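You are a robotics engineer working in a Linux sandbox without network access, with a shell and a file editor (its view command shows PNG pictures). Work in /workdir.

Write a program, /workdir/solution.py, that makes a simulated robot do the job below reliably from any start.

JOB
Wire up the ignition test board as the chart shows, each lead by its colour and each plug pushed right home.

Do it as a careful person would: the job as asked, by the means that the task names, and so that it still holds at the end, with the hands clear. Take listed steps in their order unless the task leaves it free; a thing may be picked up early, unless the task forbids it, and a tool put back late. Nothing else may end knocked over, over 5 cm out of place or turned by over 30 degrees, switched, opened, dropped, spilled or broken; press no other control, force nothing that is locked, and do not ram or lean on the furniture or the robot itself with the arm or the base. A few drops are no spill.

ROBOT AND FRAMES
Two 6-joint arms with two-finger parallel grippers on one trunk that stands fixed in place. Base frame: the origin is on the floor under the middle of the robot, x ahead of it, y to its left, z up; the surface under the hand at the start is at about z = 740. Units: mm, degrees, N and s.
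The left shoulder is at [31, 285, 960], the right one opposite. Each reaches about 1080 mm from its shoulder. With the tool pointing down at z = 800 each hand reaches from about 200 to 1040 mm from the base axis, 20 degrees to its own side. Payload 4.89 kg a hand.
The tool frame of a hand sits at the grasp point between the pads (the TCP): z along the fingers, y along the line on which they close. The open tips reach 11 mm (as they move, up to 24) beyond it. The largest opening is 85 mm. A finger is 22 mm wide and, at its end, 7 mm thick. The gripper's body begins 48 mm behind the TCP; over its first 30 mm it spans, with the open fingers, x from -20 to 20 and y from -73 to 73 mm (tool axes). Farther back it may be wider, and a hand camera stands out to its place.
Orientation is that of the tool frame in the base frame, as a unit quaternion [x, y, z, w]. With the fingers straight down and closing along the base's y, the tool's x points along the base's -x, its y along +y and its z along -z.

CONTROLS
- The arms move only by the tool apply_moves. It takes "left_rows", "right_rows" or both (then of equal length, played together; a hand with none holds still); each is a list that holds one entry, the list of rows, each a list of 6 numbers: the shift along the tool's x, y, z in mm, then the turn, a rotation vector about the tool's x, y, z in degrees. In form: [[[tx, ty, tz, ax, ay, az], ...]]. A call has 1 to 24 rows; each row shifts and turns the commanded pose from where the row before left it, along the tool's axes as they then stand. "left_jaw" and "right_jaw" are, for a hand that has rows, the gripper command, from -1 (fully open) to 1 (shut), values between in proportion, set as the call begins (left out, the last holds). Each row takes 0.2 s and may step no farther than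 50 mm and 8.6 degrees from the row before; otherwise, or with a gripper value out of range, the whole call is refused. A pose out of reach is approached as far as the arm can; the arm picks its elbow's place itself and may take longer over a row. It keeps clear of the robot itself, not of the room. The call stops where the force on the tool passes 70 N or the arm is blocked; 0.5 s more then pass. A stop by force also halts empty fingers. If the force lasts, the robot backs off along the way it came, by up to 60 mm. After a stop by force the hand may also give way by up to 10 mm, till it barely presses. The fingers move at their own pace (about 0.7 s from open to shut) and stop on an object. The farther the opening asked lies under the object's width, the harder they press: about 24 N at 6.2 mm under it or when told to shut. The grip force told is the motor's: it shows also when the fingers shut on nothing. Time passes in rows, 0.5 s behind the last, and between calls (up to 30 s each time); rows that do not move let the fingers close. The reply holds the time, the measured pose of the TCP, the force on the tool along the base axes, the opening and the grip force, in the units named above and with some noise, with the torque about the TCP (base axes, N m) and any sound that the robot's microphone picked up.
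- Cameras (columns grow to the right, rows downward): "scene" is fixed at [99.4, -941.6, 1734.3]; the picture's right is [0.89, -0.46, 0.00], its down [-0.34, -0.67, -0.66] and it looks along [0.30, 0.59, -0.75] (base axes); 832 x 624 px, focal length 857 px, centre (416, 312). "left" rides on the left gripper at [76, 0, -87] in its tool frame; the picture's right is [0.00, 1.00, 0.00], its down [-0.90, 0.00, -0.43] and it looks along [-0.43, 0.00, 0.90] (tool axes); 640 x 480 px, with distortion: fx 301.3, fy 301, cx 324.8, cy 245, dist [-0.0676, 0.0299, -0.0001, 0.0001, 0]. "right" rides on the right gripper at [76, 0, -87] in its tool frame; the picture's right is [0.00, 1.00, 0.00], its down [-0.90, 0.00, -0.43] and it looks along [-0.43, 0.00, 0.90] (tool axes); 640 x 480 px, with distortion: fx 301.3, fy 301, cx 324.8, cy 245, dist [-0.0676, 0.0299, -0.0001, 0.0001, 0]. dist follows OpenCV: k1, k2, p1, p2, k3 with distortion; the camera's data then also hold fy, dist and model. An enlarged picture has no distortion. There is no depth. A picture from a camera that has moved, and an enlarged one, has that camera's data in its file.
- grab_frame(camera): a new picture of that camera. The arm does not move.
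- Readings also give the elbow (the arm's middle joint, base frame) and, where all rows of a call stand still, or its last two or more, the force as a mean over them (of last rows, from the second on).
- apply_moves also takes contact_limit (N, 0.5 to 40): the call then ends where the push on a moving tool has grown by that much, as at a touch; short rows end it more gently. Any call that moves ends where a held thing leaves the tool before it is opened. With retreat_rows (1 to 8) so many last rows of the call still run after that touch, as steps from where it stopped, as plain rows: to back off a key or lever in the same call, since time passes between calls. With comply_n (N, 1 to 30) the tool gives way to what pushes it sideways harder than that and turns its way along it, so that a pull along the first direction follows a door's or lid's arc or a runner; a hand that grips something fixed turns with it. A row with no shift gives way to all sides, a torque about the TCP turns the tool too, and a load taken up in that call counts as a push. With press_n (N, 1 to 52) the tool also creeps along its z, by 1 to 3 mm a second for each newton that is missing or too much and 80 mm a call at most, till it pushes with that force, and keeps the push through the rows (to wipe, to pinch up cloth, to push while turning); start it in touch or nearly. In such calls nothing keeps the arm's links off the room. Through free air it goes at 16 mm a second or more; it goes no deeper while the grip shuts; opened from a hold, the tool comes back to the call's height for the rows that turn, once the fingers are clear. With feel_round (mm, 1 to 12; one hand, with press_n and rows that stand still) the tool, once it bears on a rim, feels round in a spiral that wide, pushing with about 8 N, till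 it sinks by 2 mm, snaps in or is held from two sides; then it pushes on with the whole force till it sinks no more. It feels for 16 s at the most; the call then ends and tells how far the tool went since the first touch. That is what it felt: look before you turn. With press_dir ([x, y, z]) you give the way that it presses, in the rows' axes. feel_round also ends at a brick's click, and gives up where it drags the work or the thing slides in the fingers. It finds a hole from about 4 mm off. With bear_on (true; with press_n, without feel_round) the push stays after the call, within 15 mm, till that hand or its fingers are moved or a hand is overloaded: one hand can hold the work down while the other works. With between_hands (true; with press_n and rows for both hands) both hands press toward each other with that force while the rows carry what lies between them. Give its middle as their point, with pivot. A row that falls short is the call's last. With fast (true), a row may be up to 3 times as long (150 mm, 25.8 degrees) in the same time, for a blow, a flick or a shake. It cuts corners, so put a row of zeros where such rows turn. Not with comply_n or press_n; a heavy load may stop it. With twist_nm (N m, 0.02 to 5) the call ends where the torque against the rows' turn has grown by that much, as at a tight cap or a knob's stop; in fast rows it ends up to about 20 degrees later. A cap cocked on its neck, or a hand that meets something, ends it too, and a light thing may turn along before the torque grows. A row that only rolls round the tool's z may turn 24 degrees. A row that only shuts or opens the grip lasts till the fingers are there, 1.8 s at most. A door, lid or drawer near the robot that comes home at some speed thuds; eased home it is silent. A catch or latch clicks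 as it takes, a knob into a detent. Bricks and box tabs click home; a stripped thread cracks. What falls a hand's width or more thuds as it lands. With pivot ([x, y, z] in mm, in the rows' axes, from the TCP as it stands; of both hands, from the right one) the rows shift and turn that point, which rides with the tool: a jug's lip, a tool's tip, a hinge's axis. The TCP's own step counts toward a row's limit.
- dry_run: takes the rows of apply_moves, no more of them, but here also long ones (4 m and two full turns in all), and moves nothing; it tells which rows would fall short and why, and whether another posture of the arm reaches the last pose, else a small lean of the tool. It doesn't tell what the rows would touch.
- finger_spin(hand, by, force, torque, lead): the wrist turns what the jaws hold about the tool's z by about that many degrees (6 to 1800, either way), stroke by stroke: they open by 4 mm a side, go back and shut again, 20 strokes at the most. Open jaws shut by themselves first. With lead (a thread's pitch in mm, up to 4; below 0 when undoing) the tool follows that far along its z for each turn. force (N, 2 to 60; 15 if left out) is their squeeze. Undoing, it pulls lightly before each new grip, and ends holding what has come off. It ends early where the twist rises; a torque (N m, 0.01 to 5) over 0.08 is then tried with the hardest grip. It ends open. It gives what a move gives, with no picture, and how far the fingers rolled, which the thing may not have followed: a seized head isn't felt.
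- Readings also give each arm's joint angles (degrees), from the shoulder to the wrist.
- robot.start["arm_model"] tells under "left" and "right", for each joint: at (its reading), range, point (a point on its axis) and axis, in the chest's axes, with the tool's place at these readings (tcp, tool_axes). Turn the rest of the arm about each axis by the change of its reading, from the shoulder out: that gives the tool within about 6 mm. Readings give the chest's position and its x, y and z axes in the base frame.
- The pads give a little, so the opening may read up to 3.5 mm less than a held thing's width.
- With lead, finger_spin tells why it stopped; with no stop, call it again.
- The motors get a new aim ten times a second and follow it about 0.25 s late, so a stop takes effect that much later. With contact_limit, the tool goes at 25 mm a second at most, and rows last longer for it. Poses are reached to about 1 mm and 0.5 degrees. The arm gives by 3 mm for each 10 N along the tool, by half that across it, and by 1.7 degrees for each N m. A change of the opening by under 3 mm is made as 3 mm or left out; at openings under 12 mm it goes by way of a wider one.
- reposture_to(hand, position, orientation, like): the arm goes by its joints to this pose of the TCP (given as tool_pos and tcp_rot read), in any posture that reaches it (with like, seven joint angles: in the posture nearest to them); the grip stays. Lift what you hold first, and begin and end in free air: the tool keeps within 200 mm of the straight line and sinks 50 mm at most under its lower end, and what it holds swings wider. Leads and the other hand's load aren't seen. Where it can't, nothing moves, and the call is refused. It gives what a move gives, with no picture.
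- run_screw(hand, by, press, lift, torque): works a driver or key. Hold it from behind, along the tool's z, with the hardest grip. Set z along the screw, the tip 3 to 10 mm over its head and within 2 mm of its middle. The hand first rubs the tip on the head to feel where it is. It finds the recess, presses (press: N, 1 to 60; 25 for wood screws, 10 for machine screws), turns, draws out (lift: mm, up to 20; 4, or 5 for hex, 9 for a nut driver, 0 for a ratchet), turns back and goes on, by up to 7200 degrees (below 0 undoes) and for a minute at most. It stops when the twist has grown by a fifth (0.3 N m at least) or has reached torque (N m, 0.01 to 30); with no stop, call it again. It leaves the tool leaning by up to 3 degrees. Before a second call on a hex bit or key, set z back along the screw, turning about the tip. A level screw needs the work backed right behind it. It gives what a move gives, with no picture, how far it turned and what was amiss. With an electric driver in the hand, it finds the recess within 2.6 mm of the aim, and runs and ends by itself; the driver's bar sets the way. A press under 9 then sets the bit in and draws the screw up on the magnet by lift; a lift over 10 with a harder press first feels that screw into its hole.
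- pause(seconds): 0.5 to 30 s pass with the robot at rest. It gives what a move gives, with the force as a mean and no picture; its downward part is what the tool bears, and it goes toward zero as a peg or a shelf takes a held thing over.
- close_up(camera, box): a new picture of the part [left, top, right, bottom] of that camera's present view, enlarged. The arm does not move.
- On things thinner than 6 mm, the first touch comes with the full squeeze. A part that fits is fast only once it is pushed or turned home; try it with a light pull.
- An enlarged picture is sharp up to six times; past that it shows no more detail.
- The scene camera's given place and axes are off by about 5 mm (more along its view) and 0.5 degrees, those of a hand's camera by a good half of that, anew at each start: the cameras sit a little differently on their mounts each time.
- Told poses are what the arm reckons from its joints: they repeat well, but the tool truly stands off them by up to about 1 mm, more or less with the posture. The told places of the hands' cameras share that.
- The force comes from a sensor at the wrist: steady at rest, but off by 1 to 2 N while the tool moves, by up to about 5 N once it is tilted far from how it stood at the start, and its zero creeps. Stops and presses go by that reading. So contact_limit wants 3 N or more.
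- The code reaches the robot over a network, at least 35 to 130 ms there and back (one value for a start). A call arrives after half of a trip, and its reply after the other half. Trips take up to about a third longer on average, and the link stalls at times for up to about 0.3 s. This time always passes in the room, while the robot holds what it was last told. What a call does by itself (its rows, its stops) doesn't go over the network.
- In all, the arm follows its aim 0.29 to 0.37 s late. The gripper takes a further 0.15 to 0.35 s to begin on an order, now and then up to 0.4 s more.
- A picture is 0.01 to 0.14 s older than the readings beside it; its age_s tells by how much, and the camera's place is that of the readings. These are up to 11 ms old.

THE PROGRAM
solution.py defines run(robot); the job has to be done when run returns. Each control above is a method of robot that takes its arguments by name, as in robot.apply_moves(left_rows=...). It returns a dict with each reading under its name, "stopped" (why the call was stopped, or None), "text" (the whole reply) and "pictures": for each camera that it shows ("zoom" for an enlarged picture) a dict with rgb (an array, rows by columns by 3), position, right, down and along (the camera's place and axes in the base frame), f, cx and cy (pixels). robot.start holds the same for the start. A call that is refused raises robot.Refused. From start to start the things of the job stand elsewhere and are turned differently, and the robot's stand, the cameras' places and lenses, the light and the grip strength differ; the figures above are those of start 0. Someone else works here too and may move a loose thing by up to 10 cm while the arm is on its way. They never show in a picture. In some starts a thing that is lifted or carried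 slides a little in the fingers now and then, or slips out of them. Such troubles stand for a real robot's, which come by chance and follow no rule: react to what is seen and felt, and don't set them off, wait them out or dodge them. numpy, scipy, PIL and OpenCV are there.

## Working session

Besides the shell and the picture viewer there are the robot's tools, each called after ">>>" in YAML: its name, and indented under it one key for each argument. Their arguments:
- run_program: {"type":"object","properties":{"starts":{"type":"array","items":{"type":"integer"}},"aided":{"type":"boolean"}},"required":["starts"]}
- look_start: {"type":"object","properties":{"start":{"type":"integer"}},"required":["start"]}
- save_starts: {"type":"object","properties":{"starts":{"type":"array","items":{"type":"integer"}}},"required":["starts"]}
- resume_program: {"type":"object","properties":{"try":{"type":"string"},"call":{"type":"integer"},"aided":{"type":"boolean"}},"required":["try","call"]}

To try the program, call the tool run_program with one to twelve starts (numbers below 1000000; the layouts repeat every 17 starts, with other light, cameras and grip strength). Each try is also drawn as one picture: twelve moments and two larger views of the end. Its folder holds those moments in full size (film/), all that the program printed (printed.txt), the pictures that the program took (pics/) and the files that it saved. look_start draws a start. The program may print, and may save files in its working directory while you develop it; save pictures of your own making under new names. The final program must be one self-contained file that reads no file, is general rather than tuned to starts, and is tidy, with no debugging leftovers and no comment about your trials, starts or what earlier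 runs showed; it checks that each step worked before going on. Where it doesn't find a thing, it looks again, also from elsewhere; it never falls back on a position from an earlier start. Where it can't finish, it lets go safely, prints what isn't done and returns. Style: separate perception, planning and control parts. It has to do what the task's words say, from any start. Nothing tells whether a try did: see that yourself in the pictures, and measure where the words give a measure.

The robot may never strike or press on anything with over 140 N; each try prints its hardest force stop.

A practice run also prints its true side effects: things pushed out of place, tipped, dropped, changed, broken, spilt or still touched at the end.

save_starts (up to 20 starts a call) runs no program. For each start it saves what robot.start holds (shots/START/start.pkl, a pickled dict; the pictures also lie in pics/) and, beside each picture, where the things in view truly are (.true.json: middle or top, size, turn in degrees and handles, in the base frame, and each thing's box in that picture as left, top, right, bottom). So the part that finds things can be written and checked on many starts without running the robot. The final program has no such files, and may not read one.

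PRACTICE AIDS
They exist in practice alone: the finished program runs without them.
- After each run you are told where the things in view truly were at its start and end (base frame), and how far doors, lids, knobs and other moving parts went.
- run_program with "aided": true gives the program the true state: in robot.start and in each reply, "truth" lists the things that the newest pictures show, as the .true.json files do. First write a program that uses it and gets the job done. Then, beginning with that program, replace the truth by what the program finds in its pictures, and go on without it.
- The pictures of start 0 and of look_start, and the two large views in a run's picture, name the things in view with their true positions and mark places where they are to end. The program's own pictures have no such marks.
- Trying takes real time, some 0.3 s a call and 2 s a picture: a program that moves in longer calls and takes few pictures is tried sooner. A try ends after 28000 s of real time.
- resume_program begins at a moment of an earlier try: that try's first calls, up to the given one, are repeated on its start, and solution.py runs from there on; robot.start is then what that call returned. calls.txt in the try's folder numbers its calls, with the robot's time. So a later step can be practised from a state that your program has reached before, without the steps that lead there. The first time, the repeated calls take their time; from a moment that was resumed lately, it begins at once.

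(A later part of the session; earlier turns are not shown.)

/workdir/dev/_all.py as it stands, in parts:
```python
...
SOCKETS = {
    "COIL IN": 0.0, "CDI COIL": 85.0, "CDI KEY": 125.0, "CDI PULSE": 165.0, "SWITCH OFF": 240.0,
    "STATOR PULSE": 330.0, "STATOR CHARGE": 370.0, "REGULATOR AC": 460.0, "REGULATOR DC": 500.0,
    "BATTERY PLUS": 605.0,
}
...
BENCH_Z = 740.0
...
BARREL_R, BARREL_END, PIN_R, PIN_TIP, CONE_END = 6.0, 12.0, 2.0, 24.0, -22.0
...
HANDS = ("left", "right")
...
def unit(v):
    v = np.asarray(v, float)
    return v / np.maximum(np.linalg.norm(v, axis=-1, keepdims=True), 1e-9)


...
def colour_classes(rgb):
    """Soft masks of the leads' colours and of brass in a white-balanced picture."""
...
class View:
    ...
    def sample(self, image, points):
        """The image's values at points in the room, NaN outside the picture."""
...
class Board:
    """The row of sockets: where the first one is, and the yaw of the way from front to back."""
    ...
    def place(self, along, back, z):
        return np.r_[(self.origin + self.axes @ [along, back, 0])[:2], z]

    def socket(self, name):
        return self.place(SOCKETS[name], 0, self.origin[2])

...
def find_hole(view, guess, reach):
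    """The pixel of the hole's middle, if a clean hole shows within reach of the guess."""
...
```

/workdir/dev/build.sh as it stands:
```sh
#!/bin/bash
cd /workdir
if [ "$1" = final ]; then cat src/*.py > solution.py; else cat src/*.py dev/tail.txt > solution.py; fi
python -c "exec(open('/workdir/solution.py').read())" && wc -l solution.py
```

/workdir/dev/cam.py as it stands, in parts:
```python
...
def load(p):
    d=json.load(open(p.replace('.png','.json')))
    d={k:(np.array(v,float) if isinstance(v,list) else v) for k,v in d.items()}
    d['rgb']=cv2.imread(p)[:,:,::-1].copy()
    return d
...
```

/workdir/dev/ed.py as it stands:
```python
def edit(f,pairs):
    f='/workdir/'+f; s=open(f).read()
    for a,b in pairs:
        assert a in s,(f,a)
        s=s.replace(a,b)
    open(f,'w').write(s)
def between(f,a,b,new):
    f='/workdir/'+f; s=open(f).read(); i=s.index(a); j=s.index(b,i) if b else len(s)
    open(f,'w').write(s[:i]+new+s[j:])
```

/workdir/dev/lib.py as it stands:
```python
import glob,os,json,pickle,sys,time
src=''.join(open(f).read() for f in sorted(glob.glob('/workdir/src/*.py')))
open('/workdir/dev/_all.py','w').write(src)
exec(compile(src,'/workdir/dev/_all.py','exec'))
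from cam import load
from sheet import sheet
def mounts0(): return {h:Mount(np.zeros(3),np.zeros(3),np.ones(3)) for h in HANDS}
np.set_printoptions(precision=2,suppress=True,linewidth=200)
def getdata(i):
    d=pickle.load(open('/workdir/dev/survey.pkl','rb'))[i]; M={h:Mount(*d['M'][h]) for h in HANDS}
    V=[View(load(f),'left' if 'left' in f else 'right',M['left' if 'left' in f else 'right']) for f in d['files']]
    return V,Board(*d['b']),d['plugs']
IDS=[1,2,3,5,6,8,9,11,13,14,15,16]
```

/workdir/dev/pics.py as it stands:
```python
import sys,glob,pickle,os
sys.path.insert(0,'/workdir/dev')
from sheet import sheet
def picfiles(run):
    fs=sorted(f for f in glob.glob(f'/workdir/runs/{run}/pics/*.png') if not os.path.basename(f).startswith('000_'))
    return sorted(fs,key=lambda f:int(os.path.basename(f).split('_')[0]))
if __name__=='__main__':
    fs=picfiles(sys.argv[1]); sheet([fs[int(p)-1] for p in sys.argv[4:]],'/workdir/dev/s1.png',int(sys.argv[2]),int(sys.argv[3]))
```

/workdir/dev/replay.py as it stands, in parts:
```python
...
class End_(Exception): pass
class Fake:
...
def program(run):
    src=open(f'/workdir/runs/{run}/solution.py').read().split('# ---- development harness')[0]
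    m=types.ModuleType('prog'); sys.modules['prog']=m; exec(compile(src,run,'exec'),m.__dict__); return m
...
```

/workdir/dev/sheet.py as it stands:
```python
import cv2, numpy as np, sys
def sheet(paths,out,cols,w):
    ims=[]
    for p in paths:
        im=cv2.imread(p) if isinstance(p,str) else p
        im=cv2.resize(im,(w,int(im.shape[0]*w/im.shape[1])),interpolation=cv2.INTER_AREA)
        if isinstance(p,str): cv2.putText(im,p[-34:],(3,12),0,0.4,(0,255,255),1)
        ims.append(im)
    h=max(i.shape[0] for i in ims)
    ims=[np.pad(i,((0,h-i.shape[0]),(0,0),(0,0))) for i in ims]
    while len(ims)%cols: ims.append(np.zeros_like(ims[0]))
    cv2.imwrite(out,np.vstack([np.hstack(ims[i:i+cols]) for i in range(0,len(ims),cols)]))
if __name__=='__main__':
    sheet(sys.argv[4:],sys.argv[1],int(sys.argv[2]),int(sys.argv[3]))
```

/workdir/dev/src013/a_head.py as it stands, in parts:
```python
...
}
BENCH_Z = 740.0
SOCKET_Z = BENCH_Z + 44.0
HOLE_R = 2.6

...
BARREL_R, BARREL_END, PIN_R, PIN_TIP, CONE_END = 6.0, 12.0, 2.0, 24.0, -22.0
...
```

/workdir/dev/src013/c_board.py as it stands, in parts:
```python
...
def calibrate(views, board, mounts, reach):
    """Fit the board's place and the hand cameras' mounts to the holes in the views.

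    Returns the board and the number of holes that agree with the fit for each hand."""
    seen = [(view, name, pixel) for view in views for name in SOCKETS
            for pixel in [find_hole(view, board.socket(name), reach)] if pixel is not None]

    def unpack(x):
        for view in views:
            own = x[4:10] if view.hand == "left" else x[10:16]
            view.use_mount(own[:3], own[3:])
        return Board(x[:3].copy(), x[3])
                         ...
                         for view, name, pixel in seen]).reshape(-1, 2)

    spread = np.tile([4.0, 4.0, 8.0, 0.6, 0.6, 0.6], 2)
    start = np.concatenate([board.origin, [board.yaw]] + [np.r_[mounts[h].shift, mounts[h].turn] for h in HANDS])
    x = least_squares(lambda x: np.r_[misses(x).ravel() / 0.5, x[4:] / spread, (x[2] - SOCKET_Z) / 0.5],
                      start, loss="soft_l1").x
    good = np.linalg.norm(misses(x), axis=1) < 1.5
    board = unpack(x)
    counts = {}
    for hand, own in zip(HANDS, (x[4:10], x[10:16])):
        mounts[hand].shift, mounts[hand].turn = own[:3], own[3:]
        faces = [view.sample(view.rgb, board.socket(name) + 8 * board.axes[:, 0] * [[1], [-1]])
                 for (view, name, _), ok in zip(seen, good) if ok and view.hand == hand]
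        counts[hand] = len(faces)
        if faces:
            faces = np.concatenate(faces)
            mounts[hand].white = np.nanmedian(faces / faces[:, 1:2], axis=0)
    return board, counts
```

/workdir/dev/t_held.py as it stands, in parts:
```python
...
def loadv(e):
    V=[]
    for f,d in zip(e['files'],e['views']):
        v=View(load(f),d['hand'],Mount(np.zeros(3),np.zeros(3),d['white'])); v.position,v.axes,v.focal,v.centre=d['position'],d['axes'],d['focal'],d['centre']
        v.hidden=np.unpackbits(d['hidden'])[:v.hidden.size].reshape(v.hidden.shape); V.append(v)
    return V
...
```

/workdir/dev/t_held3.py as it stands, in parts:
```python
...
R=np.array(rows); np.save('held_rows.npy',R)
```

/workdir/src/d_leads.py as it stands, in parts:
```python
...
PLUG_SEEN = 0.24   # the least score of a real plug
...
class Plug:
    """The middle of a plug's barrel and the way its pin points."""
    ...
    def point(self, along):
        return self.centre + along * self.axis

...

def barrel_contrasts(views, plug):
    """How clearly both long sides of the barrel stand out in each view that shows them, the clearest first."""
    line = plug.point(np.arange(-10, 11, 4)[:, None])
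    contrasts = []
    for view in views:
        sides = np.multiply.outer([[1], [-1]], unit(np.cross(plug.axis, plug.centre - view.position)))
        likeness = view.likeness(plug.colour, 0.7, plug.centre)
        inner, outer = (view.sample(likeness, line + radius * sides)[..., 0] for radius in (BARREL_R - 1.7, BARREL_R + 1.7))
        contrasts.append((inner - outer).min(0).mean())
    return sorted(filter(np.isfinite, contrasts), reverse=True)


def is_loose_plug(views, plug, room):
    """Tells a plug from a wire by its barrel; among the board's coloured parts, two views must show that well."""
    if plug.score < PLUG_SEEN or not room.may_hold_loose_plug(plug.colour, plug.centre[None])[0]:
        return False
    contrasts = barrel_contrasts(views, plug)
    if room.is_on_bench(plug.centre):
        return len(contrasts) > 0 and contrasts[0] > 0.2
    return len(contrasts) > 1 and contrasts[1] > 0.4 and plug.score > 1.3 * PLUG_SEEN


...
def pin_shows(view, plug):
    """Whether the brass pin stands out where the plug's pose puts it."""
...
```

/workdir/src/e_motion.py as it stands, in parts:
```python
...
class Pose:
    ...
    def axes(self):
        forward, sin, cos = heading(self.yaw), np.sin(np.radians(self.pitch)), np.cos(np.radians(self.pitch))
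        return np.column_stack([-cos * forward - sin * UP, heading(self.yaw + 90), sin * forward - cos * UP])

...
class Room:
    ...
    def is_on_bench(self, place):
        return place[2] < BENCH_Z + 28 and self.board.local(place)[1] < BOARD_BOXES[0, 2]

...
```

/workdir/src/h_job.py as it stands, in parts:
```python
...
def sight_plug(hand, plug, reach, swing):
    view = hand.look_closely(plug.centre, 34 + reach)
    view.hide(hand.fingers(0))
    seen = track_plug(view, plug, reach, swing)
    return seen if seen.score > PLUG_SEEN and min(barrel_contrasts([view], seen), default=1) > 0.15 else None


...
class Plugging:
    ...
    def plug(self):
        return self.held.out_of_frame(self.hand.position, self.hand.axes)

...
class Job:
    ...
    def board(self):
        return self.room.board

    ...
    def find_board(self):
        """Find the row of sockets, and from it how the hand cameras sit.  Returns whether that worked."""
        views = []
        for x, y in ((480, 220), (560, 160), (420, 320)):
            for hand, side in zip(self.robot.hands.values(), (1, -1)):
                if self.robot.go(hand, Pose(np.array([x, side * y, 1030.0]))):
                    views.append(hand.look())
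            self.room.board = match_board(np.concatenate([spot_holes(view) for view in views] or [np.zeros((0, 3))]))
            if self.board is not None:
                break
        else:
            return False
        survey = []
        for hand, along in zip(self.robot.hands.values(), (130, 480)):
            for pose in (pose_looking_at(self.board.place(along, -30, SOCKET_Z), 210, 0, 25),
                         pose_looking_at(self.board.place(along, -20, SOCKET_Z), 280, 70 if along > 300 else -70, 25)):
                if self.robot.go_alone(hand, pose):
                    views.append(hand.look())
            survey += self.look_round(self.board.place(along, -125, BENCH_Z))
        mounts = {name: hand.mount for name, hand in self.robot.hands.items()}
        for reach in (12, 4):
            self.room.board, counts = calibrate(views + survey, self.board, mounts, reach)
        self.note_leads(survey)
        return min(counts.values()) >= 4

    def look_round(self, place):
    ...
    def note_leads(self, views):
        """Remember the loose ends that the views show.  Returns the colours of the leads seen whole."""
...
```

View /workdir/dev/s1.png

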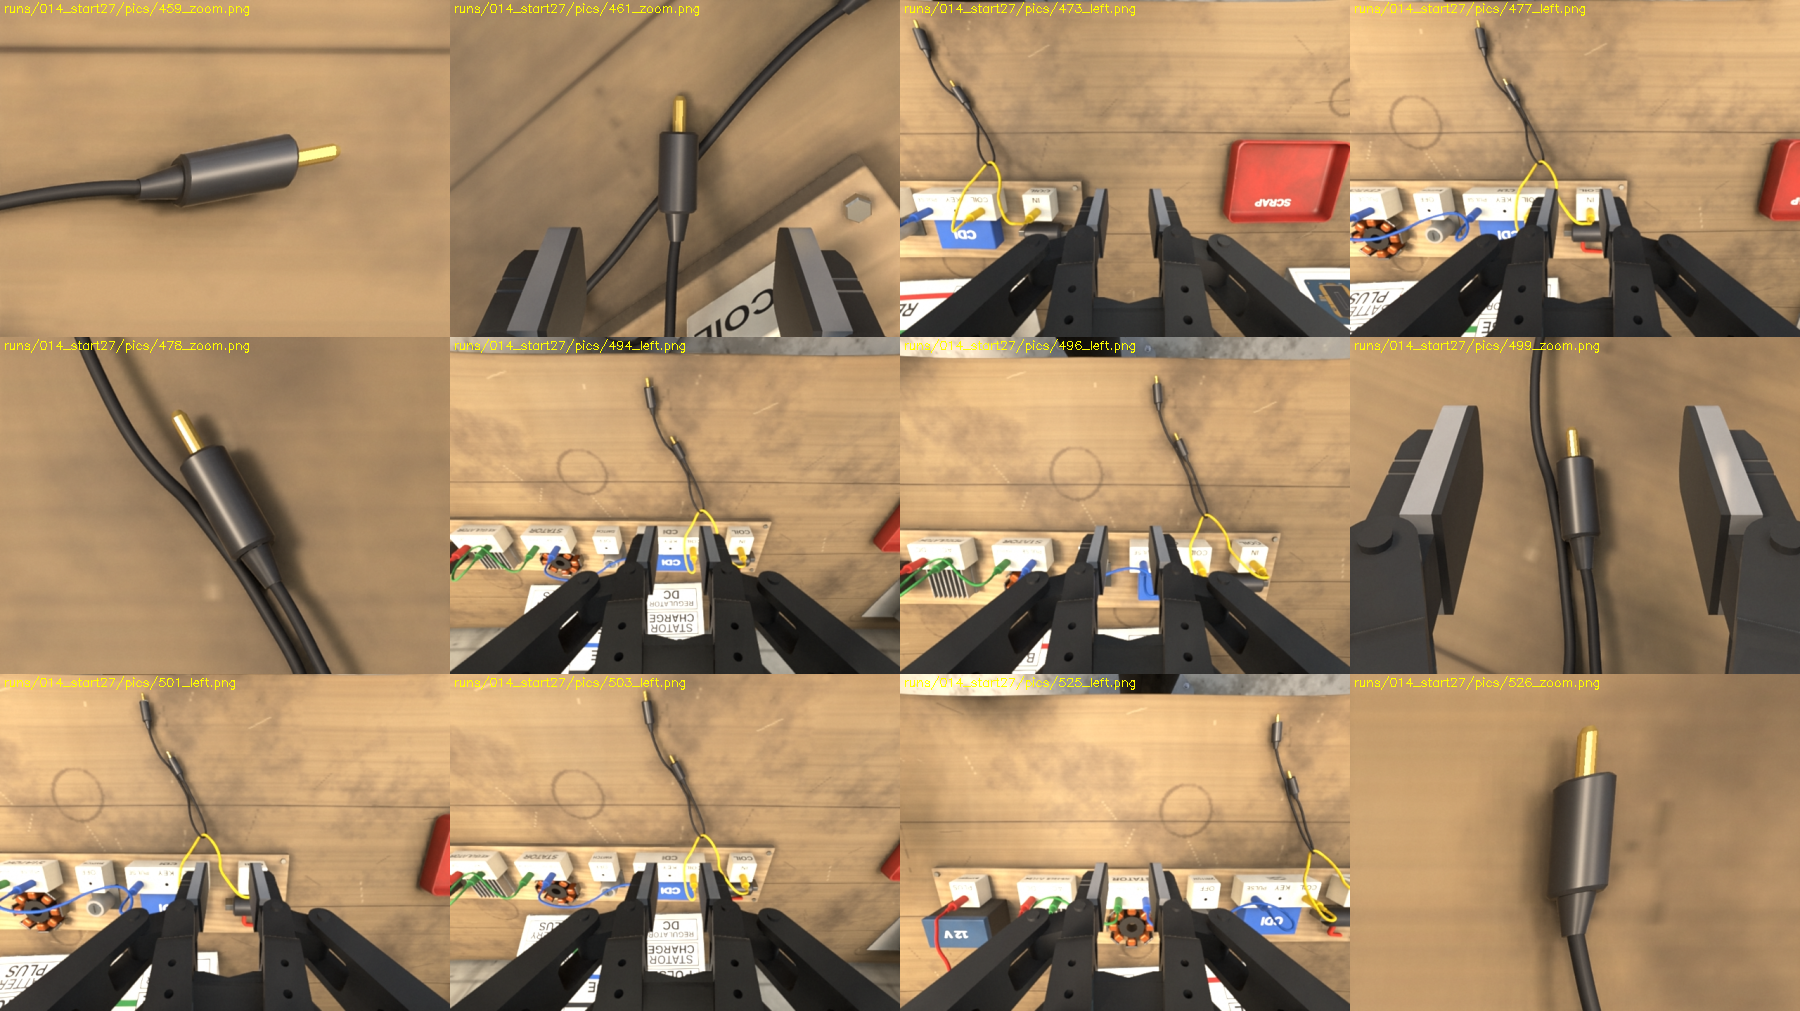

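```bash
cd /workdir/dev; cat > replay2.py <<'EOF'
"""replay runs; dump every close sighting (track_plug) with truth"""
from replay import *
for run in sys.argv[1:]:
    m=program(run); R=Fake(run); out=[]; tp=m.track_plug
    def w(v,plug,*a):
        r=tp(v,plug,*a)
        c=[t for t in R.truth if t['name']==plug.colour+' plug']
        t=min(c,key=lambda t:np.linalg.norm(t['centre']-r.point(6))) if c else None
        out.append(dict(run=run,pic=R.p,files=R.last[-1:],views=[dict(hand=v.hand,position=v.position,axes=v.axes,focal=v.focal,centre=v.centre,white=v.mount.white,hidden=np.packbits(v.hidden))],plug=(plug.colour,plug.centre,plug.axis),args=a,fit=(r.centre,r.axis,r.score),truth=t))
        return r
    m.track_plug=w
    try: m.run(R)
    except End_ as e: print(run,e)
    pickle.dump(out,open(f'/workdir/dev/sight_{run}.pkl','wb'))
EOF
export OMP_NUM_THREADS=1 OPENBLAS_NUM_THREADS=1
(timeout 570 python replay2.py 014_start27 014_start18 014_start23 014_start20 011_start1 011_start14 > o0.txt 2>&1 &
timeout 570 python replay2.py 014_start21 014_start31 013_start19 013_start25 011_start10 011_start6 011_start7 > o1.txt 2>&1; wait); cat o0.txt o1.txt | sort | uniq -c | cut -c1-100
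cat > t_sight.py <<'EOF'
from t_held import *
S=[e for f in sorted(glob.glob('sight_*.pkl')) for e in pickle.load(open(f,'rb'))]
def prof(view,plug):
    line = plug.point(np.arange(-10, 11, 4)[:, None]); side=unit(np.cross(plug.axis, plug.centre - view.position))
    L=view.likeness(plug.colour, 0.7, plug.centre)
    return np.array([np.nanmean(view.sample(L,line+r*side)[...,0]) for r in (-11.5,-7.7,-4.3,0,4.3,7.7,11.5)])
def pinc(view,plug):
    line = plug.point(np.arange(17, 23, 1.8)[:, None])
    sides = np.multiply.outer([[1], [-1]], unit(np.cross(plug.axis, plug.centre - view.position)))
    likeness = view.likeness(plug.colour, 0.4, plug.centre)
    inner, outer = (view.sample(likeness, line + radius * sides)[..., 1] for radius in (PIN_R - 1, PIN_R + 1))
    return np.nan_to_num(inner - outer).mean()
if __name__=='__main__':
    import warnings; warnings.simplefilter('ignore'); A=[]
    for i,e in enumerate(S):
        v=loadv(e)[0]; p=Plug(e['plug'][0],*e['fit']); err=np.linalg.norm(p.point(6)-e['truth']['centre']) if e['truth'] else 99
        bc=min(barrel_contrasts([v],p),default=1); pc=pinc(v,p); A.append((err,bc,pc,p.score))
        if bc<0.3 or err>5 or p.score<0.4: print(i,e['run'],e['pic'],p.colour,f'err{err:.0f} s{p.score:.2f} bc{bc:.2f} pin{pc:.2f}',prof(v,p))
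    A=np.array(A); print(len(A),np.percentile(A[A[:,0]<5,2],[0,1,5,10,50]))
EOF
python t_sight.py
```

```text
     12 All five leads are plugged in as the chart shows.
      1 Not done: no yellow plug in COIL IN; no black plug in CDI KEY
33 011_start1 133 yellow err54 s0.34 bc0.00 pin0.85 [0.   0.   0.03 0.74 0.   0.   0.  ]
34 011_start1 134 yellow err56 s0.33 bc0.00 pin0.90 [0.   0.   0.05 0.83 0.   0.   0.  ]
35 011_start1 135 yellow err54 s0.32 bc0.00 pin0.89 [0.   0.   0.03 0.81 0.   0.   0.  ]
36 011_start1 136 yellow err51 s0.34 bc0.00 pin0.92 [0.   0.   0.01 0.9  0.   0.   0.  ]
53 011_start1 185 black err2 s0.59 bc0.28 pin0.89 [0.14 0.69 0.99 1.   0.83 0.29 0.08]
56 011_start1 191 black err2 s0.55 bc0.29 pin0.73 [0.1  0.68 0.99 1.   0.94 0.34 0.1 ]
59 011_start1 197 black err2 s0.55 bc0.27 pin0.79 [0.11 0.57 0.99 1.   0.71 0.25 0.06]
62 011_start1 203 black err2 s0.57 bc0.25 pin0.78 [0.1  0.63 0.99 1.   0.67 0.19 0.05]
65 011_start1 209 black err1 s0.54 bc0.28 pin0.75 [0.13 0.62 0.99 1.   0.7  0.21 0.06]
79 011_start1 259 yellow err16 s0.43 bc0.24 pin0.70 [0.   0.09 0.41 0.47 0.86 0.02 0.  ]
83 011_start10 16 blue err185 s0.17 bc0.01 pin0.00 [0.55 0.6  0.94 0.98 0.97 0.66 0.21]
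87 011_start10 32 blue err42 s0.12 bc-0.00 pin0.00 [0.05 0.05 0.05 0.05 0.06 0.06 0.07]
104 011_start10 102 black err484 s0.23 bc0.32 pin0.00 [0.   0.01 0.64 0.62 0.45 0.11 0.22]
119 011_start10 164 yellow err43 s0.20 bc-0.00 pin0.18 [0.   0.   0.12 0.3  0.28 0.17 0.19]
139 011_start14 118 blue err123 s0.16 bc0.01 pin0.00 [0.44 0.49 0.83 0.89 0.94 0.72 0.27]
163 011_start6 48 black err270 s0.19 bc0.04 pin0.00 [0.63 0.68 0.72 0.74 0.8  0.11 0.  ]
172 011_start6 86 black err166 s0.15 bc-0.03 pin0.00 [0.   0.01 0.55 0.82 0.88 0.9  0.94]
177 011_start6 100 yellow err59 s0.07 bc0.00 pin0.21 [0. 0. 0. 0. 0. 0. 0.]
185 011_start6 129 yellow err66 s0.31 bc0.00 pin0.76 [0.   0.   0.   0.03 0.74 0.   0.  ]
186 011_start6 130 yellow err57 s0.35 bc0.00 pin0.71 [0.   0.   0.   0.02 0.88 0.01 0.  ]
187 011_start6 131 yellow err48 s0.40 bc0.00 pin0.78 [0.   0.   0.   0.02 0.88 0.   0.  ]
188 011_start6 132 yellow err48 s0.40 bc0.00 pin0.73 [0.   0.   0.   0.01 0.93 0.   0.  ]
189 011_start6 133 yellow err46 s0.42 bc0.00 pin0.70 [0.   0.   0.   0.01 0.93 0.   0.  ]
204 011_start7 18 blue err211 s0.00 bc0.00 pin0.00 [0. 0. 0. 0. 0. 0. 0.]
221 011_start7 86 yellow err106 s0.04 bc0.00 pin0.13 [0. 0. 0. 0. 0. 0. 0.]
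222 011_start7 99 yellow err59 s0.40 bc0.00 pin0.79 [0.   0.   0.87 0.03 0.   0.   0.  ]
223 011_start7 100 yellow err59 s0.38 bc0.00 pin0.77 [0.   0.   0.94 0.01 0.   0.   0.  ]
224 011_start7 101 yellow err59 s0.39 bc0.00 pin0.80 [0.   0.01 0.91 0.01 0.   0.   0.  ]
237 011_start7 156 blue err415 s0.11 bc0.03 pin0.00 [0.   0.   0.43 0.35 0.31 0.28 0.28]
341 014_start18 134 black err2 s0.59 bc0.26 pin0.88 [0.17 0.73 1.   0.94 0.99 0.48 0.51]
490 014_start27 137 black err3 s0.43 bc0.04 pin0.59 [0.   0.   0.78 0.81 0.6  0.55 0.04]
491 014_start27 147 black err3 s0.38 bc-0.16 pin0.63 [0.   0.   0.85 0.51 0.52 0.68 0.02]
494 014_start27 162 black err3 s0.45 bc0.21 pin0.61 [0.   0.   0.91 0.06 0.21 0.   0.  ]
496 014_start27 164 black err2 s0.54 bc0.25 pin0.78 [0.   0.03 0.96 0.87 0.25 0.   0.18]
540 [0.53 0.59 0.68 0.75 0.9 ]
```

```bash
cd /workdir/dev; cat > t_blk.py <<'EOF'
from t_sight import *
from pics import picfiles
fs=picfiles('014_start27'); e=S[494]; W=e['views'][0]['white']; print(W)
ims=[]
for p in (162,147,161,172,177,136):
    im=cv2.imread(fs[p-1]); rgb=im[:,:,::-1].astype(np.float32)/W; c=colour_classes(rgb)['black']
    b=cv2.cvtColor(np.uint8(255*c),cv2.COLOR_GRAY2BGR)
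    if p in (161,172,177,136):
        x,y={161:(430,0),172:(230,60),177:(230,40),136:(130,0)}[p]
        im,b=(cv2.resize(a[y:y+180,x:x+200],(600,540),interpolation=cv2.INTER_NEAREST) for a in (im,b))
    ims+=[im,b]
sheet(ims,'s1.png',4,450)
im=cv2.imread(fs[161])[:,:,::-1]/W; print(im.shape)
h,w=im.shape[:2]
for x in range(int(w*.47),int(w*.63),8):
    q=im[int(h*.42),x]; L=np.log(q+8); print(q.round(),round(L[0]-L[1],2),round(L[2]-L[1],2),round(L[2]-L[0],2))
EOF
python t_blk.py
```

```text
[1. 1. 1.]
(480, 640, 3)
[60. 51. 42.] 0.14 -0.16 -0.31
[65. 58. 50.] 0.1 -0.13 -0.23
[76. 69. 61.] 0.09 -0.11 -0.19
[124. 113. 103.] 0.09 -0.08 -0.17
[201. 183. 164.] 0.09 -0.1 -0.19
[142. 131. 120.] 0.08 -0.08 -0.16
[140. 131. 121.] 0.06 -0.07 -0.13
[110. 105.  99.] 0.04 -0.05 -0.1
[81. 79. 77.] 0.02 -0.02 -0.04
[76. 68. 62.] 0.1 -0.08 -0.18
[159. 128.  93.] 0.21 -0.29 -0.5
[164. 132.  95.] 0.21 -0.3 -0.51
[166. 132.  97.] 0.22 -0.29 -0.5
```

View /workdir/dev/s1.png

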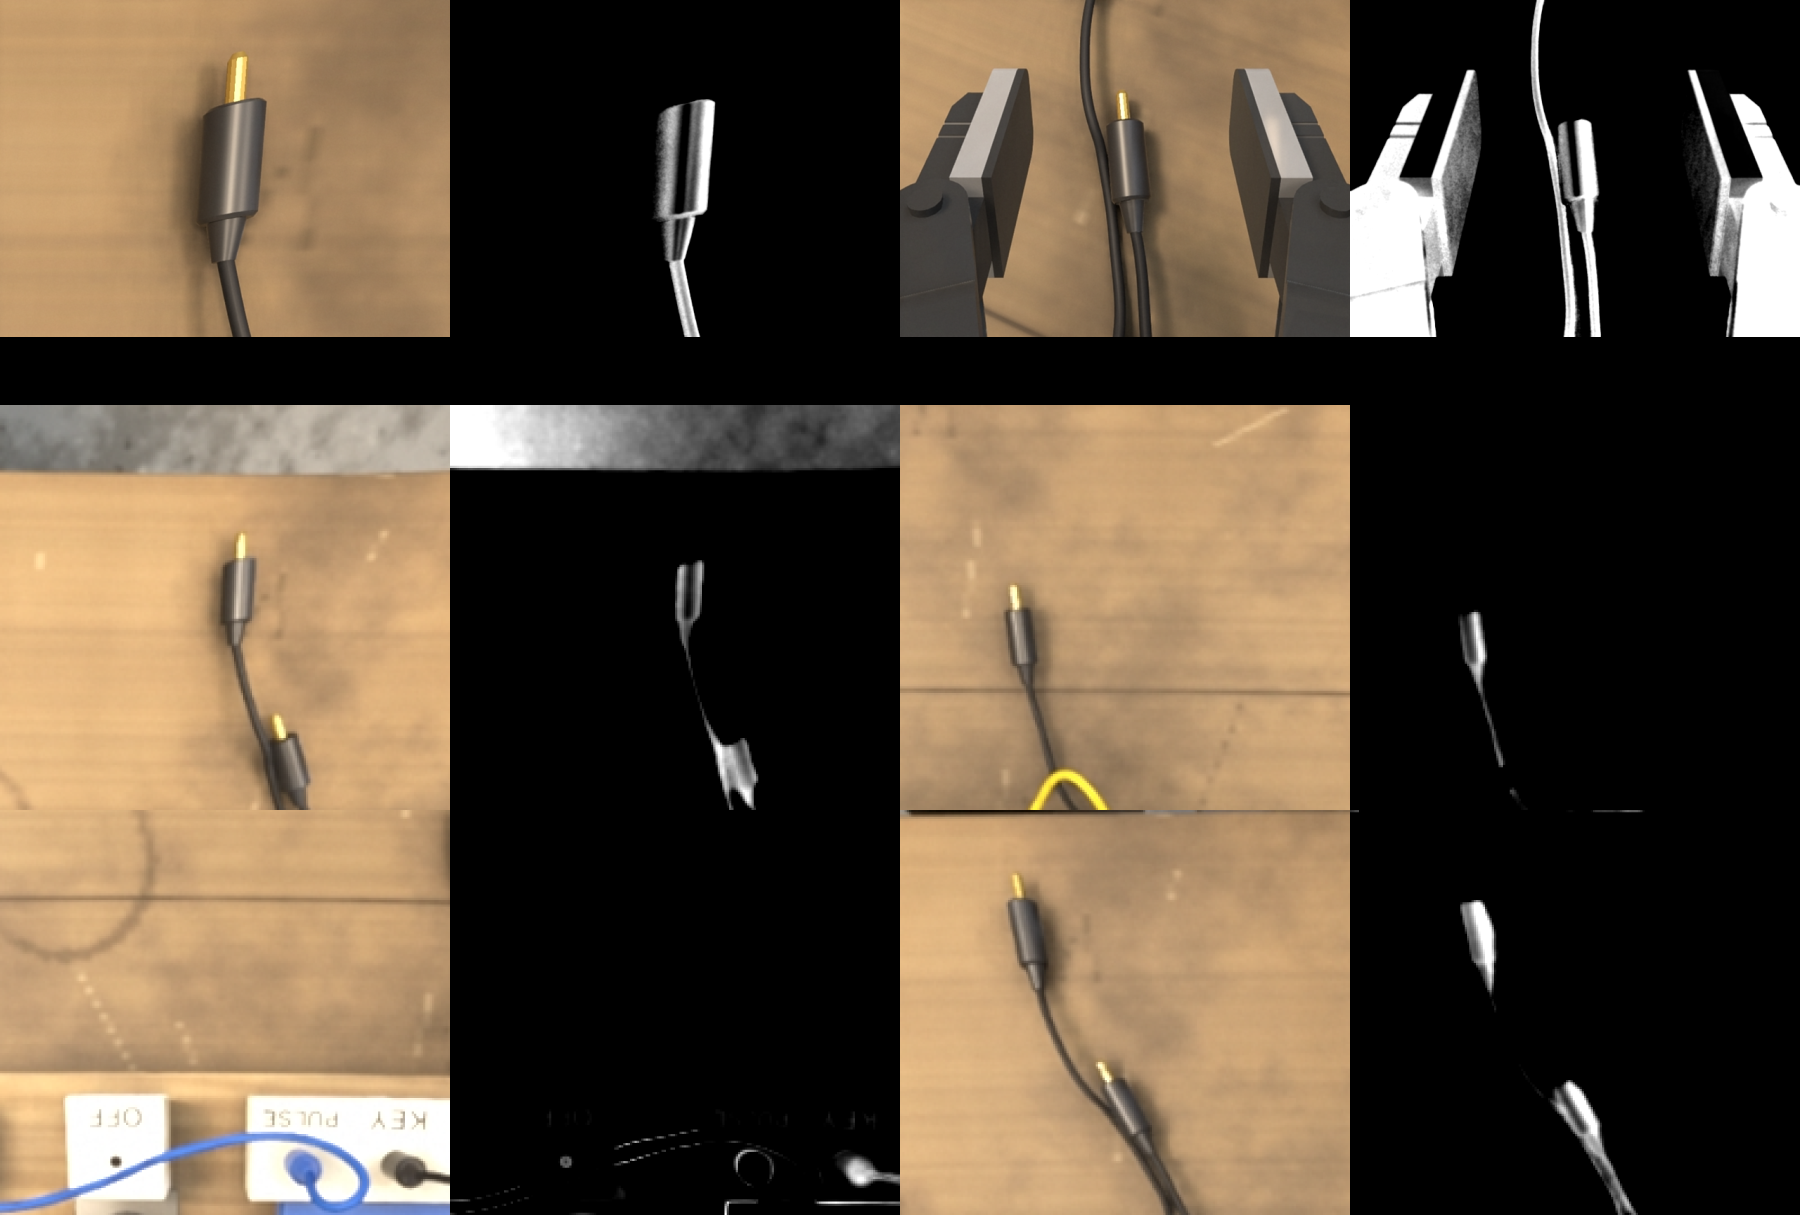

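```bash
cd /workdir/dev; cat > replay3.py <<'EOF'
from replay import *
np.set_printoptions(precision=2,suppress=True,linewidth=200)
out=[]
for run in sys.argv[2:]:
    m=program(run); R=Fake(run); cal=m.calibrate; keep={}
    def w(views,*a):
        r=cal(views,*a); keep['v']=views; keep['b']=r[0]; return r
    m.calibrate=w
    def stop(*a): raise End_('x')
    m.Job.note_leads=stop
    try: m.run(R)
    except End_: pass
    b=keep['b']; V=keep['v']
    out.append(dict(run=run,files=R.files[:R.p],b=(b.origin,b.yaw),views=[dict(hand=v.hand,position=v.position,axes=v.axes,focal=v.focal,centre=v.centre,white=v.mount.white,hidden=np.packbits(v.hidden)) for v in V]))
pickle.dump(out,open(sys.argv[1],'wb'))
EOF
export OMP_NUM_THREADS=1 OPENBLAS_NUM_THREADS=1
(timeout 570 python replay3.py first0.pkl $(cd ../runs; ls -d 014_* 011_start{1,3,4,6}) > o0.txt 2>&1 &
timeout 570 python replay3.py first1.pkl $(cd ../runs; ls -d 013_start{17,19,25,26,28,30,32,33} 011_start{7,10,12,14} 010_start{2,9}) > o1.txt 2>&1; wait); tail -3 o0.txt o1.txt
cat > t_white.py <<'EOF'
from t_held import *
F=pickle.load(open('first0.pkl','rb'))+pickle.load(open('first1.pkl','rb'))
def ch(c): L=np.log(c); return np.array([L[...,0]-L[...,1],L[...,2]-L[...,1]]).T
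if __name__=='__main__':
  for d in F:
    V=loadv(d); b=Board(*d['b']); s=d['run'].ljust(12)
    for h in HANDS:
        vs=[v for v in V if v.hand==h]
        faces=np.concatenate([v.sample(v.rgb,b.socket(n)+8*b.axes[:,0]*[[1],[-1]]) for v in vs for n in SOCKETS]); faces=faces[np.isfinite(faces[:,0])]; faces=faces[faces.min(1)>120]
        pts=np.array([b.place(u,w,BENCH_Z) for u in range(-50,650,12) for w in range(-240,-70,12)])
        wood=np.concatenate([v.sample(v.rgb,pts) for v in vs]); wood=wood[np.isfinite(wood[:,0])]; wood=wood[wood[:,0]>60]
        wc=np.median(ch(wood+1),0)
        s+=f" | clip {np.mean(faces.max(1)>252):.2f} white{ch(vs[0].mount.white)} wood-white{wc-ch(vs[0].mount.white)} {np.median(wood[:,0]):.0f}"
    print(s)
EOF
python t_white.py
```

```text
011_start1   | clip 0.00 white[ 0.07 -0.13] wood-white[ 0.13 -0.17] 103 | clip 0.04 white[ 0.05 -0.12] wood-white[ 0.14 -0.18] 105
011_start3   | clip 0.00 white[ 0.09 -0.14] wood-white[ 0.14 -0.18] 93 | clip 0.00 white[ 0.1  -0.13] wood-white[ 0.14 -0.19] 96
011_start4   | clip 0.00 white[ 0.03 -0.11] wood-white[ 0.15 -0.19] 78 | clip 0.00 white[ 0.03 -0.11] wood-white[ 0.15 -0.2 ] 88
011_start6   | clip 0.16 white[ 0.09 -0.14] wood-white[ 0.13 -0.18] 107 | clip 0.00 white[ 0.03 -0.09] wood-white[ 0.14 -0.2 ] 106
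014_start18  | clip 0.05 white[ 0.07 -0.12] wood-white[ 0.14 -0.18] 116 | clip 0.08 white[ 0.07 -0.16] wood-white[ 0.15 -0.17] 109
014_start20  | clip 0.00 white[ 0.11 -0.16] wood-white[ 0.14 -0.13] 97 | clip 0.00 white[0.13 0.  ] wood-white[ 0.14 -0.17] 99
014_start21  | clip 0.00 white[ 0.04 -0.11] wood-white[ 0.15 -0.19] 88 | clip 0.00 white[ 0.1  -0.15] wood-white[ 0.13 -0.17] 97
014_start22  | clip 0.00 white[-0.   -0.05] wood-white[ 0.15 -0.18] 82 | clip 0.00 white[ 0.09 -0.1 ] wood-white[ 0.13 -0.17] 87
014_start23  | clip 0.06 white[ 0.12 -0.19] wood-white[ 0.14 -0.18] 108 | clip 0.00 white[ 0.11 -0.2 ] wood-white[ 0.15 -0.19] 106
014_start24  | clip 0.00 white[ 0.07 -0.13] wood-white[ 0.14 -0.18] 91 | clip 0.00 white[ 0.07 -0.13] wood-white[ 0.14 -0.18] 105
014_start27  | clip 0.83 white[ 0. -0.] wood-white[ 0.21 -0.32] 167 | clip 0.09 white[ 0.07 -0.14] wood-white[ 0.15 -0.2 ] 129
014_start29  | clip 0.03 white[ 0.06 -0.11] wood-white[ 0.14 -0.17] 103 | clip 0.00 white[ 0.13 -0.15] wood-white[ 0.13 -0.17] 105
014_start31  | clip 0.00 white[ 0.06 -0.09] wood-white[ 0.15 -0.19] 97 | clip 0.00 white[ 0.15 -0.16] wood-white[ 0.13 -0.16] 106
010_start2   | clip 0.00 white[ 0.1  -0.18] wood-white[ 0.14 -0.17] 98 | clip 0.00 white[ 0.11 -0.16] wood-white[ 0.14 -0.19] 104
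010_start9   | clip 0.00 white[ 0.06 -0.1 ] wood-white[ 0.14 -0.16] 96 | clip 0.00 white[ 0.09 -0.11] wood-white[ 0.14 -0.18] 94
011_start10  | clip 0.00 white[ 0.06 -0.11] wood-white[ 0.14 -0.18] 98 | clip 0.00 white[ 0.07 -0.16] wood-white[ 0.13 -0.17] 96
011_start12  | clip 0.02 white[ 0.11 -0.18] wood-white[ 0.16 -0.18] 108 | clip 0.00 white[ 0.13 -0.21] wood-white[ 0.15 -0.18] 115
011_start14  | clip 0.00 white[ 0.07 -0.13] wood-white[ 0.14 -0.16] 100 | clip 0.00 white[ 0.06 -0.11] wood-white[ 0.14 -0.18] 102
011_start7   | clip 0.00 white[ 0.08 -0.11] wood-white[ 0.14 -0.18] 106 | clip 0.00 white[ 0.07 -0.11] wood-white[ 0.15 -0.18] 108
013_start17  | clip 0.57 white[ 0.07 -0.18] wood-white[ 0.16 -0.19] 136 | clip 0.82 white[ 0.   -0.13] wood-white[ 0.26 -0.26] 151
013_start19  | clip 0.40 white[ 0.07 -0.15] wood-white[ 0.16 -0.19] 131 | clip 0.16 white[ 0.08 -0.16] wood-white[ 0.15 -0.19] 129
013_start25  | clip 0.00 white[-0.03 -0.07] wood-white[ 0.14 -0.17] 89 | clip 0.00 white[ 0.09 -0.13] wood-white[ 0.13 -0.16] 95
013_start26  | clip 0.00 white[ 0.05 -0.11] wood-white[ 0.14 -0.16] 99 | clip 0.00 white[ 0.05 -0.12] wood-white[ 0.14 -0.17] 103
013_start28  | clip 0.03 white[ 0.07 -0.12] wood-white[ 0.15 -0.18] 111 | clip 0.00 white[ 0.1  -0.15] wood-white[ 0.14 -0.17] 117
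013_start30  | clip 0.00 white[ 0.07 -0.12] wood-white[ 0.13 -0.17] 98 | clip 0.00 white[ 0.07 -0.12] wood-white[ 0.14 -0.18] 95
013_start32  | clip 0.03 white[ 0.07 -0.11] wood-white[ 0.16 -0.22] 106 | clip 0.00 white[ 0.13 -0.15] wood-white[ 0.15 -0.21] 113
013_start33  | clip 0.00 white[ 0.08 -0.13] wood-white[ 0.14 -0.17] 90 | clip 0.00 white[ 0.06 -0.13] wood-white[ 0.15 -0.19] 88tail: option used in invalid context -- 3
```

```bash
cd /workdir/dev; cat > t_white2.py <<'EOF'
from t_white import *
for d in F:
    V=loadv(d); b=Board(*d['b']); s=d['run'].ljust(12)
    for h in HANDS:
        vs=[v for v in V if v.hand==h]
        faces=np.concatenate([v.sample(v.rgb,b.socket(n)+8*b.axes[:,0]*[[1],[-1]]) for v in vs for n in SOCKETS if find_hole(v,b.socket(n),2) is not None]); faces=faces[np.isfinite(faces[:,0])]; ok=faces[faces.max(1)<247]
        pts=np.array([b.place(u,w,BENCH_Z) for u in range(-50,650,12) for w in range(-240,-70,12)])
        wood=np.concatenate([v.sample(v.rgb,pts) for v in vs]); wood=wood[np.isfinite(wood[:,0])]; wood=wood[wood[:,0]>50]
        wc=np.median(ch(wood+1),0)
        s+=f" | n {len(ok):3d}/{len(faces):3d} wood-white{wc-np.median(ch(ok),0) if len(ok) else None} {np.percentile(wood[:,0],[50,95]).round()}"
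    if d['run'][-2:] in ('27','17','19','18','t6'): print(s)
EOF
python t_white2.py
```

```text
011_start6   | n  34/ 44 wood-white[ 0.13 -0.18] [106. 174.] | n  51/ 51 wood-white[ 0.15 -0.2 ] [105. 145.]
014_start18  | n  45/ 48 wood-white[ 0.14 -0.17] [115. 172.] | n  43/ 47 wood-white[ 0.15 -0.17] [109. 154.]
014_start27  | n   0/ 44 wood-whiteNone [166. 230.] | n  45/ 51 wood-white[ 0.15 -0.2 ] [129. 206.]
013_start17  | n  17/ 48 wood-white[ 0.15 -0.17] [135. 253.] | n   9/ 55 wood-white[ 0.14 -0.2 ] [151. 228.]
013_start19  | n  15/ 50 wood-white[ 0.15 -0.18] [130. 214.] | n  38/ 51 wood-white[ 0.16 -0.2 ] [129. 171.]
```

```bash
cd /workdir/dev; python - <<'EOF'
from ed import *
between('src/c_board.py','    counts = {}\n    for hand, own','',"""    for hand, own in zip(HANDS, (x[4:10], x[10:16])):
        mounts[hand].shift, mounts[hand].turn = own[:3], own[3:]
    return board, {hand: [(view, name) for (view, name, _), ok in zip(seen, good) if ok and view.hand == hand] for hand in HANDS}


def white_of(sightings, board):
    \"\"\"A camera's white, from the faces beside the holes that it saw or, if those are overexposed, from the bench.\"\"\"
    def tint(colours, darkest, brightest):
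        colours = np.concatenate(colours)
        colours = colours[(colours.max(1) > darkest) & (colours.max(1) < brightest)]
        return np.median(colours / np.maximum(colours[:, 1:2], 1), axis=0) if len(colours) >= 8 else None

    faces = [view.sample(view.rgb, board.socket(name) + 8 * board.axes[:, 0] * [[1], [-1]]) for view, name in sightings]
    before_board = np.array([board.place(along, back, BENCH_Z) for along in range(0, 600, 15) for back in range(-240, -70, 15)])
    bench = [view.sample(view.rgb / BENCH_TINT, before_board) for view in {view for view, _ in sightings}]
    return next(white for white in (tint(faces, 60, 247), tint(bench, 45, 215), np.ones(3)) if white is not None)


""")
edit('src/c_board.py',[("    Returns the board and the number of holes that agree with the fit for each hand.\"\"\"","    Returns the board and, for each hand, the views and sockets whose holes agree with the fit.\"\"\"")])
edit('src/a_head.py',[("BENCH_Z = 740.0\n","BENCH_Z = 740.0\nBENCH_TINT = np.array([1.15, 1.0, 0.835], np.float32)   # the wood's colour in white light\n")])
edit('src/h_job.py',[("""            self.room.board, counts = calibrate(views + survey, self.board, mounts, reach)
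        self.note_leads(survey)
        return min(counts.values()) >= 4
""","""            self.room.board, sightings = calibrate(views + survey, self.board, mounts, reach)
        if min(map(len, sightings.values())) < 4:
            return False
        for name, mount in mounts.items():
            mount.white = white_of(sightings[name], self.board)
        self.note_leads(survey)
        return True
"""),
("""    return seen if seen.score > PLUG_SEEN and min(barrel_contrasts([view], seen), default=1) > 0.15 else None
""","""    contrast = min(barrel_contrasts([view], seen, wire_alongside=pin_shows(view, seen)), default=1)
    return seen if seen.score > PLUG_SEEN and contrast > 0.15 else None
""")])
between('src/d_leads.py','def barrel_contrasts(','def is_loose_plug(','''def barrel_contrasts(views, plug, wire_alongside=False):
    """How clearly both long sides of the barrel stand out in each view that shows them, the clearest first."""
    line = plug.point(np.arange(-10, 11, 4)[:, None])
    contrasts = []
    for view in views:
        sides = np.multiply.outer([[1], [-1]], unit(np.cross(plug.axis, plug.centre - view.position)))
        likeness = view.likeness(plug.colour, 0.7, plug.centre)
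        inner, outer, beyond = (view.sample(likeness, line + (BARREL_R + out) * sides)[..., 0] for out in (-1.7, 1.7, 5.5))
        contrasts.append((inner - (np.fmin(outer, beyond) if wire_alongside else outer)).min(0).mean())
    return sorted(filter(np.isfinite, contrasts), reverse=True)


''')
edit('src/d_leads.py',[("""    contrasts = barrel_contrasts(views, plug)
    if room.is_on_bench(plug.centre):
        return len(contrasts) > 0 and contrasts[0] > 0.2
""","""    if room.is_on_bench(plug.centre):
        return max(barrel_contrasts(views, plug, wire_alongside=True), default=0) > 0.2
    contrasts = barrel_contrasts(views, plug)
""")])
EOF
cat > t_white3.py <<'EOF'
from t_white import *
for d in F[::3]+[F[10],F[19]]:
    V=loadv(d); b=Board(*d['b']); s=d['run'].ljust(12)
    for h in HANDS:
        si=[(v,n) for v in V if v.hand==h for n in SOCKETS if find_hole(v,b.socket(n),2) is not None]
        s+=f" | {si[0][0].mount.white} {white_of(si,b)}"
    print(s)
EOF
python t_white3.py; cat t_ph5.py; tail -5 ../src/c_board.py
```

```text
011_start1   | [1.07 1.   0.88] [1.07 1.   0.87] | [1.05 1.   0.89] [1.05 1.   0.89]
011_start6   | [1.09 1.   0.87] [1.09 1.   0.88] | [1.03 1.   0.91] [1.03 1.   0.91]
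014_start21  | [1.04 1.   0.89] [1.05 1.   0.89] | [1.1  1.   0.86] [1.1  1.   0.86]
014_start24  | [1.07 1.   0.88] [1.07 1.   0.88] | [1.07 1.   0.88] [1.07 1.   0.88]
014_start31  | [1.07 1.   0.92] [1.07 1.   0.92] | [1.16 1.   0.85] [1.16 1.   0.85]
011_start10  | [1.06 1.   0.89] [1.06 1.   0.89] | [1.08 1.   0.85] [1.08 1.   0.85]
011_start7   | [1.08 1.   0.89] [1.08 1.   0.89] | [1.08 1.   0.9 ] [1.08 1.   0.9 ]
013_start25  | [0.97 1.   0.94] [0.97 1.   0.93] | [1.09 1.   0.88] [1.09 1.   0.88]
013_start30  | [1.07 1.   0.89] [1.08 1.   0.88] | [1.07 1.   0.89] [1.07 1.   0.88]
014_start27  | [1. 1. 1.] [1.07 1.   0.88] | [1.08 1.   0.87] [1.07 1.   0.87]
013_start17  | [1.08 1.   0.84] [1.09 1.   0.82] | [1.   1.   0.88] [1.12 1.   0.84]
from t_ph import *
n=Counter()
for i in range(int(sys.argv[1]),len(D),2):
    d=D[i]; V,room=get(d)
    for c in WIRING:
        if not room.empty_sockets(c): continue
        P=find_plugs(V,c,room); T=[t for t in d['truth'] if t['name']==c+' plug']
        for rank,p in enumerate(P):
            e=min([np.linalg.norm(t['centre']-p.point(6)) for t in T]+[999]); n[c,e<8]+=1
            if e>=8: print('F',i,c,rank,room.board.local(p.centre).round(),round(p.score,2),np.array(barrel_contrasts(V,p)),round(e))
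        for t in T:
            m=np.array(t['centre'],float); vis=sum(bool(v.shows(v.project(m),22)) and not v.hidden[tuple(v.project(m).astype(int)[::-1])] for v in V)
            if vis>=2 and min([np.linalg.norm(m-p.point(6)) for p in P]+[999])>=8: print('MISS',i,c,room.board.local(m).round(),vis,t['tilt'])
print(sorted(n.items()),resource.getrusage(0).ru_maxrss/1e3)
    before_board = np.array([board.place(along, back, BENCH_Z) for along in range(0, 600, 15) for back in range(-240, -70, 15)])
    bench = [view.sample(view.rgb / BENCH_TINT, before_board) for view in {view for view, _ in sightings}]
    return next(white for white in (tint(faces, 60, 247), tint(bench, 45, 215), np.ones(3)) if white is not None)
```

```bash
cd /workdir/dev; export OMP_NUM_THREADS=1 OPENBLAS_NUM_THREADS=1; (timeout 575 python t_ph5.py 0 > o0.txt 2>&1 & sleep 2; timeout 575 python t_ph5.py 1 > o1.txt 2>&1; wait); cat o0.txt o1.txt | cut -c1-260
```

```text
MISS 16 yellow [ 451. -237.  -37.] 2 90
F 58 blue 0 [ 221. -225.  -35.] 0.51 [0.88] 15
MISS 62 black [ -12. -109.  -38.] 2 90
F 76 yellow 1 [  56. -194.  -38.] 0.45 [0.84] 17
F 80 black 2 [17.  5. 40.] 0.35 [0.6  0.49] 175
F 82 black 0 [ 337. -207.  -32.] 0.61 [0.84] 12
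F 126 yellow 0 [  51. -144.  -32.] 0.59 [0.88] 16
[(('black', np.False_), 2), (('black', np.True_), 70), (('blue', np.False_), 1), (('blue', np.True_), 65), (('green', np.True_), 50), (('red', np.True_), 50), (('yellow', np.False_), 2), (('yellow', np.True_), 109)] 305.864
F 7 yellow 0 [-69. -89. -31.] 0.56 [0.84] 19
F 55 black 0 [  -8. -110.  -33.] 0.45 [0.65] 8
F 73 yellow 1 [  43. -195.  -39.] 0.42 [0.63] 9
F 77 yellow 1 [ 341. -143.  -38.] 0.29 [0.59 0.54 0.  ] 20
MISS 77 yellow [ 355. -143.  -39.] 3 90
F 87 green 0 [563. -80. -32.] 0.55 [0.85] 17
F 155 red 0 [581. -64. -35.] 0.55 [0.84] 10
[(('black', np.False_), 1), (('black', np.True_), 71), (('blue', np.True_), 62), (('green', np.False_), 1), (('green', np.True_), 41), (('red', np.False_), 1), (('red', np.True_), 46), (('yellow', np.False_), 3), (('yellow', np.True_), 108)] 304.448
```

```bash
cd /workdir; dev/build.sh
```

```text
2108 solution.py
```

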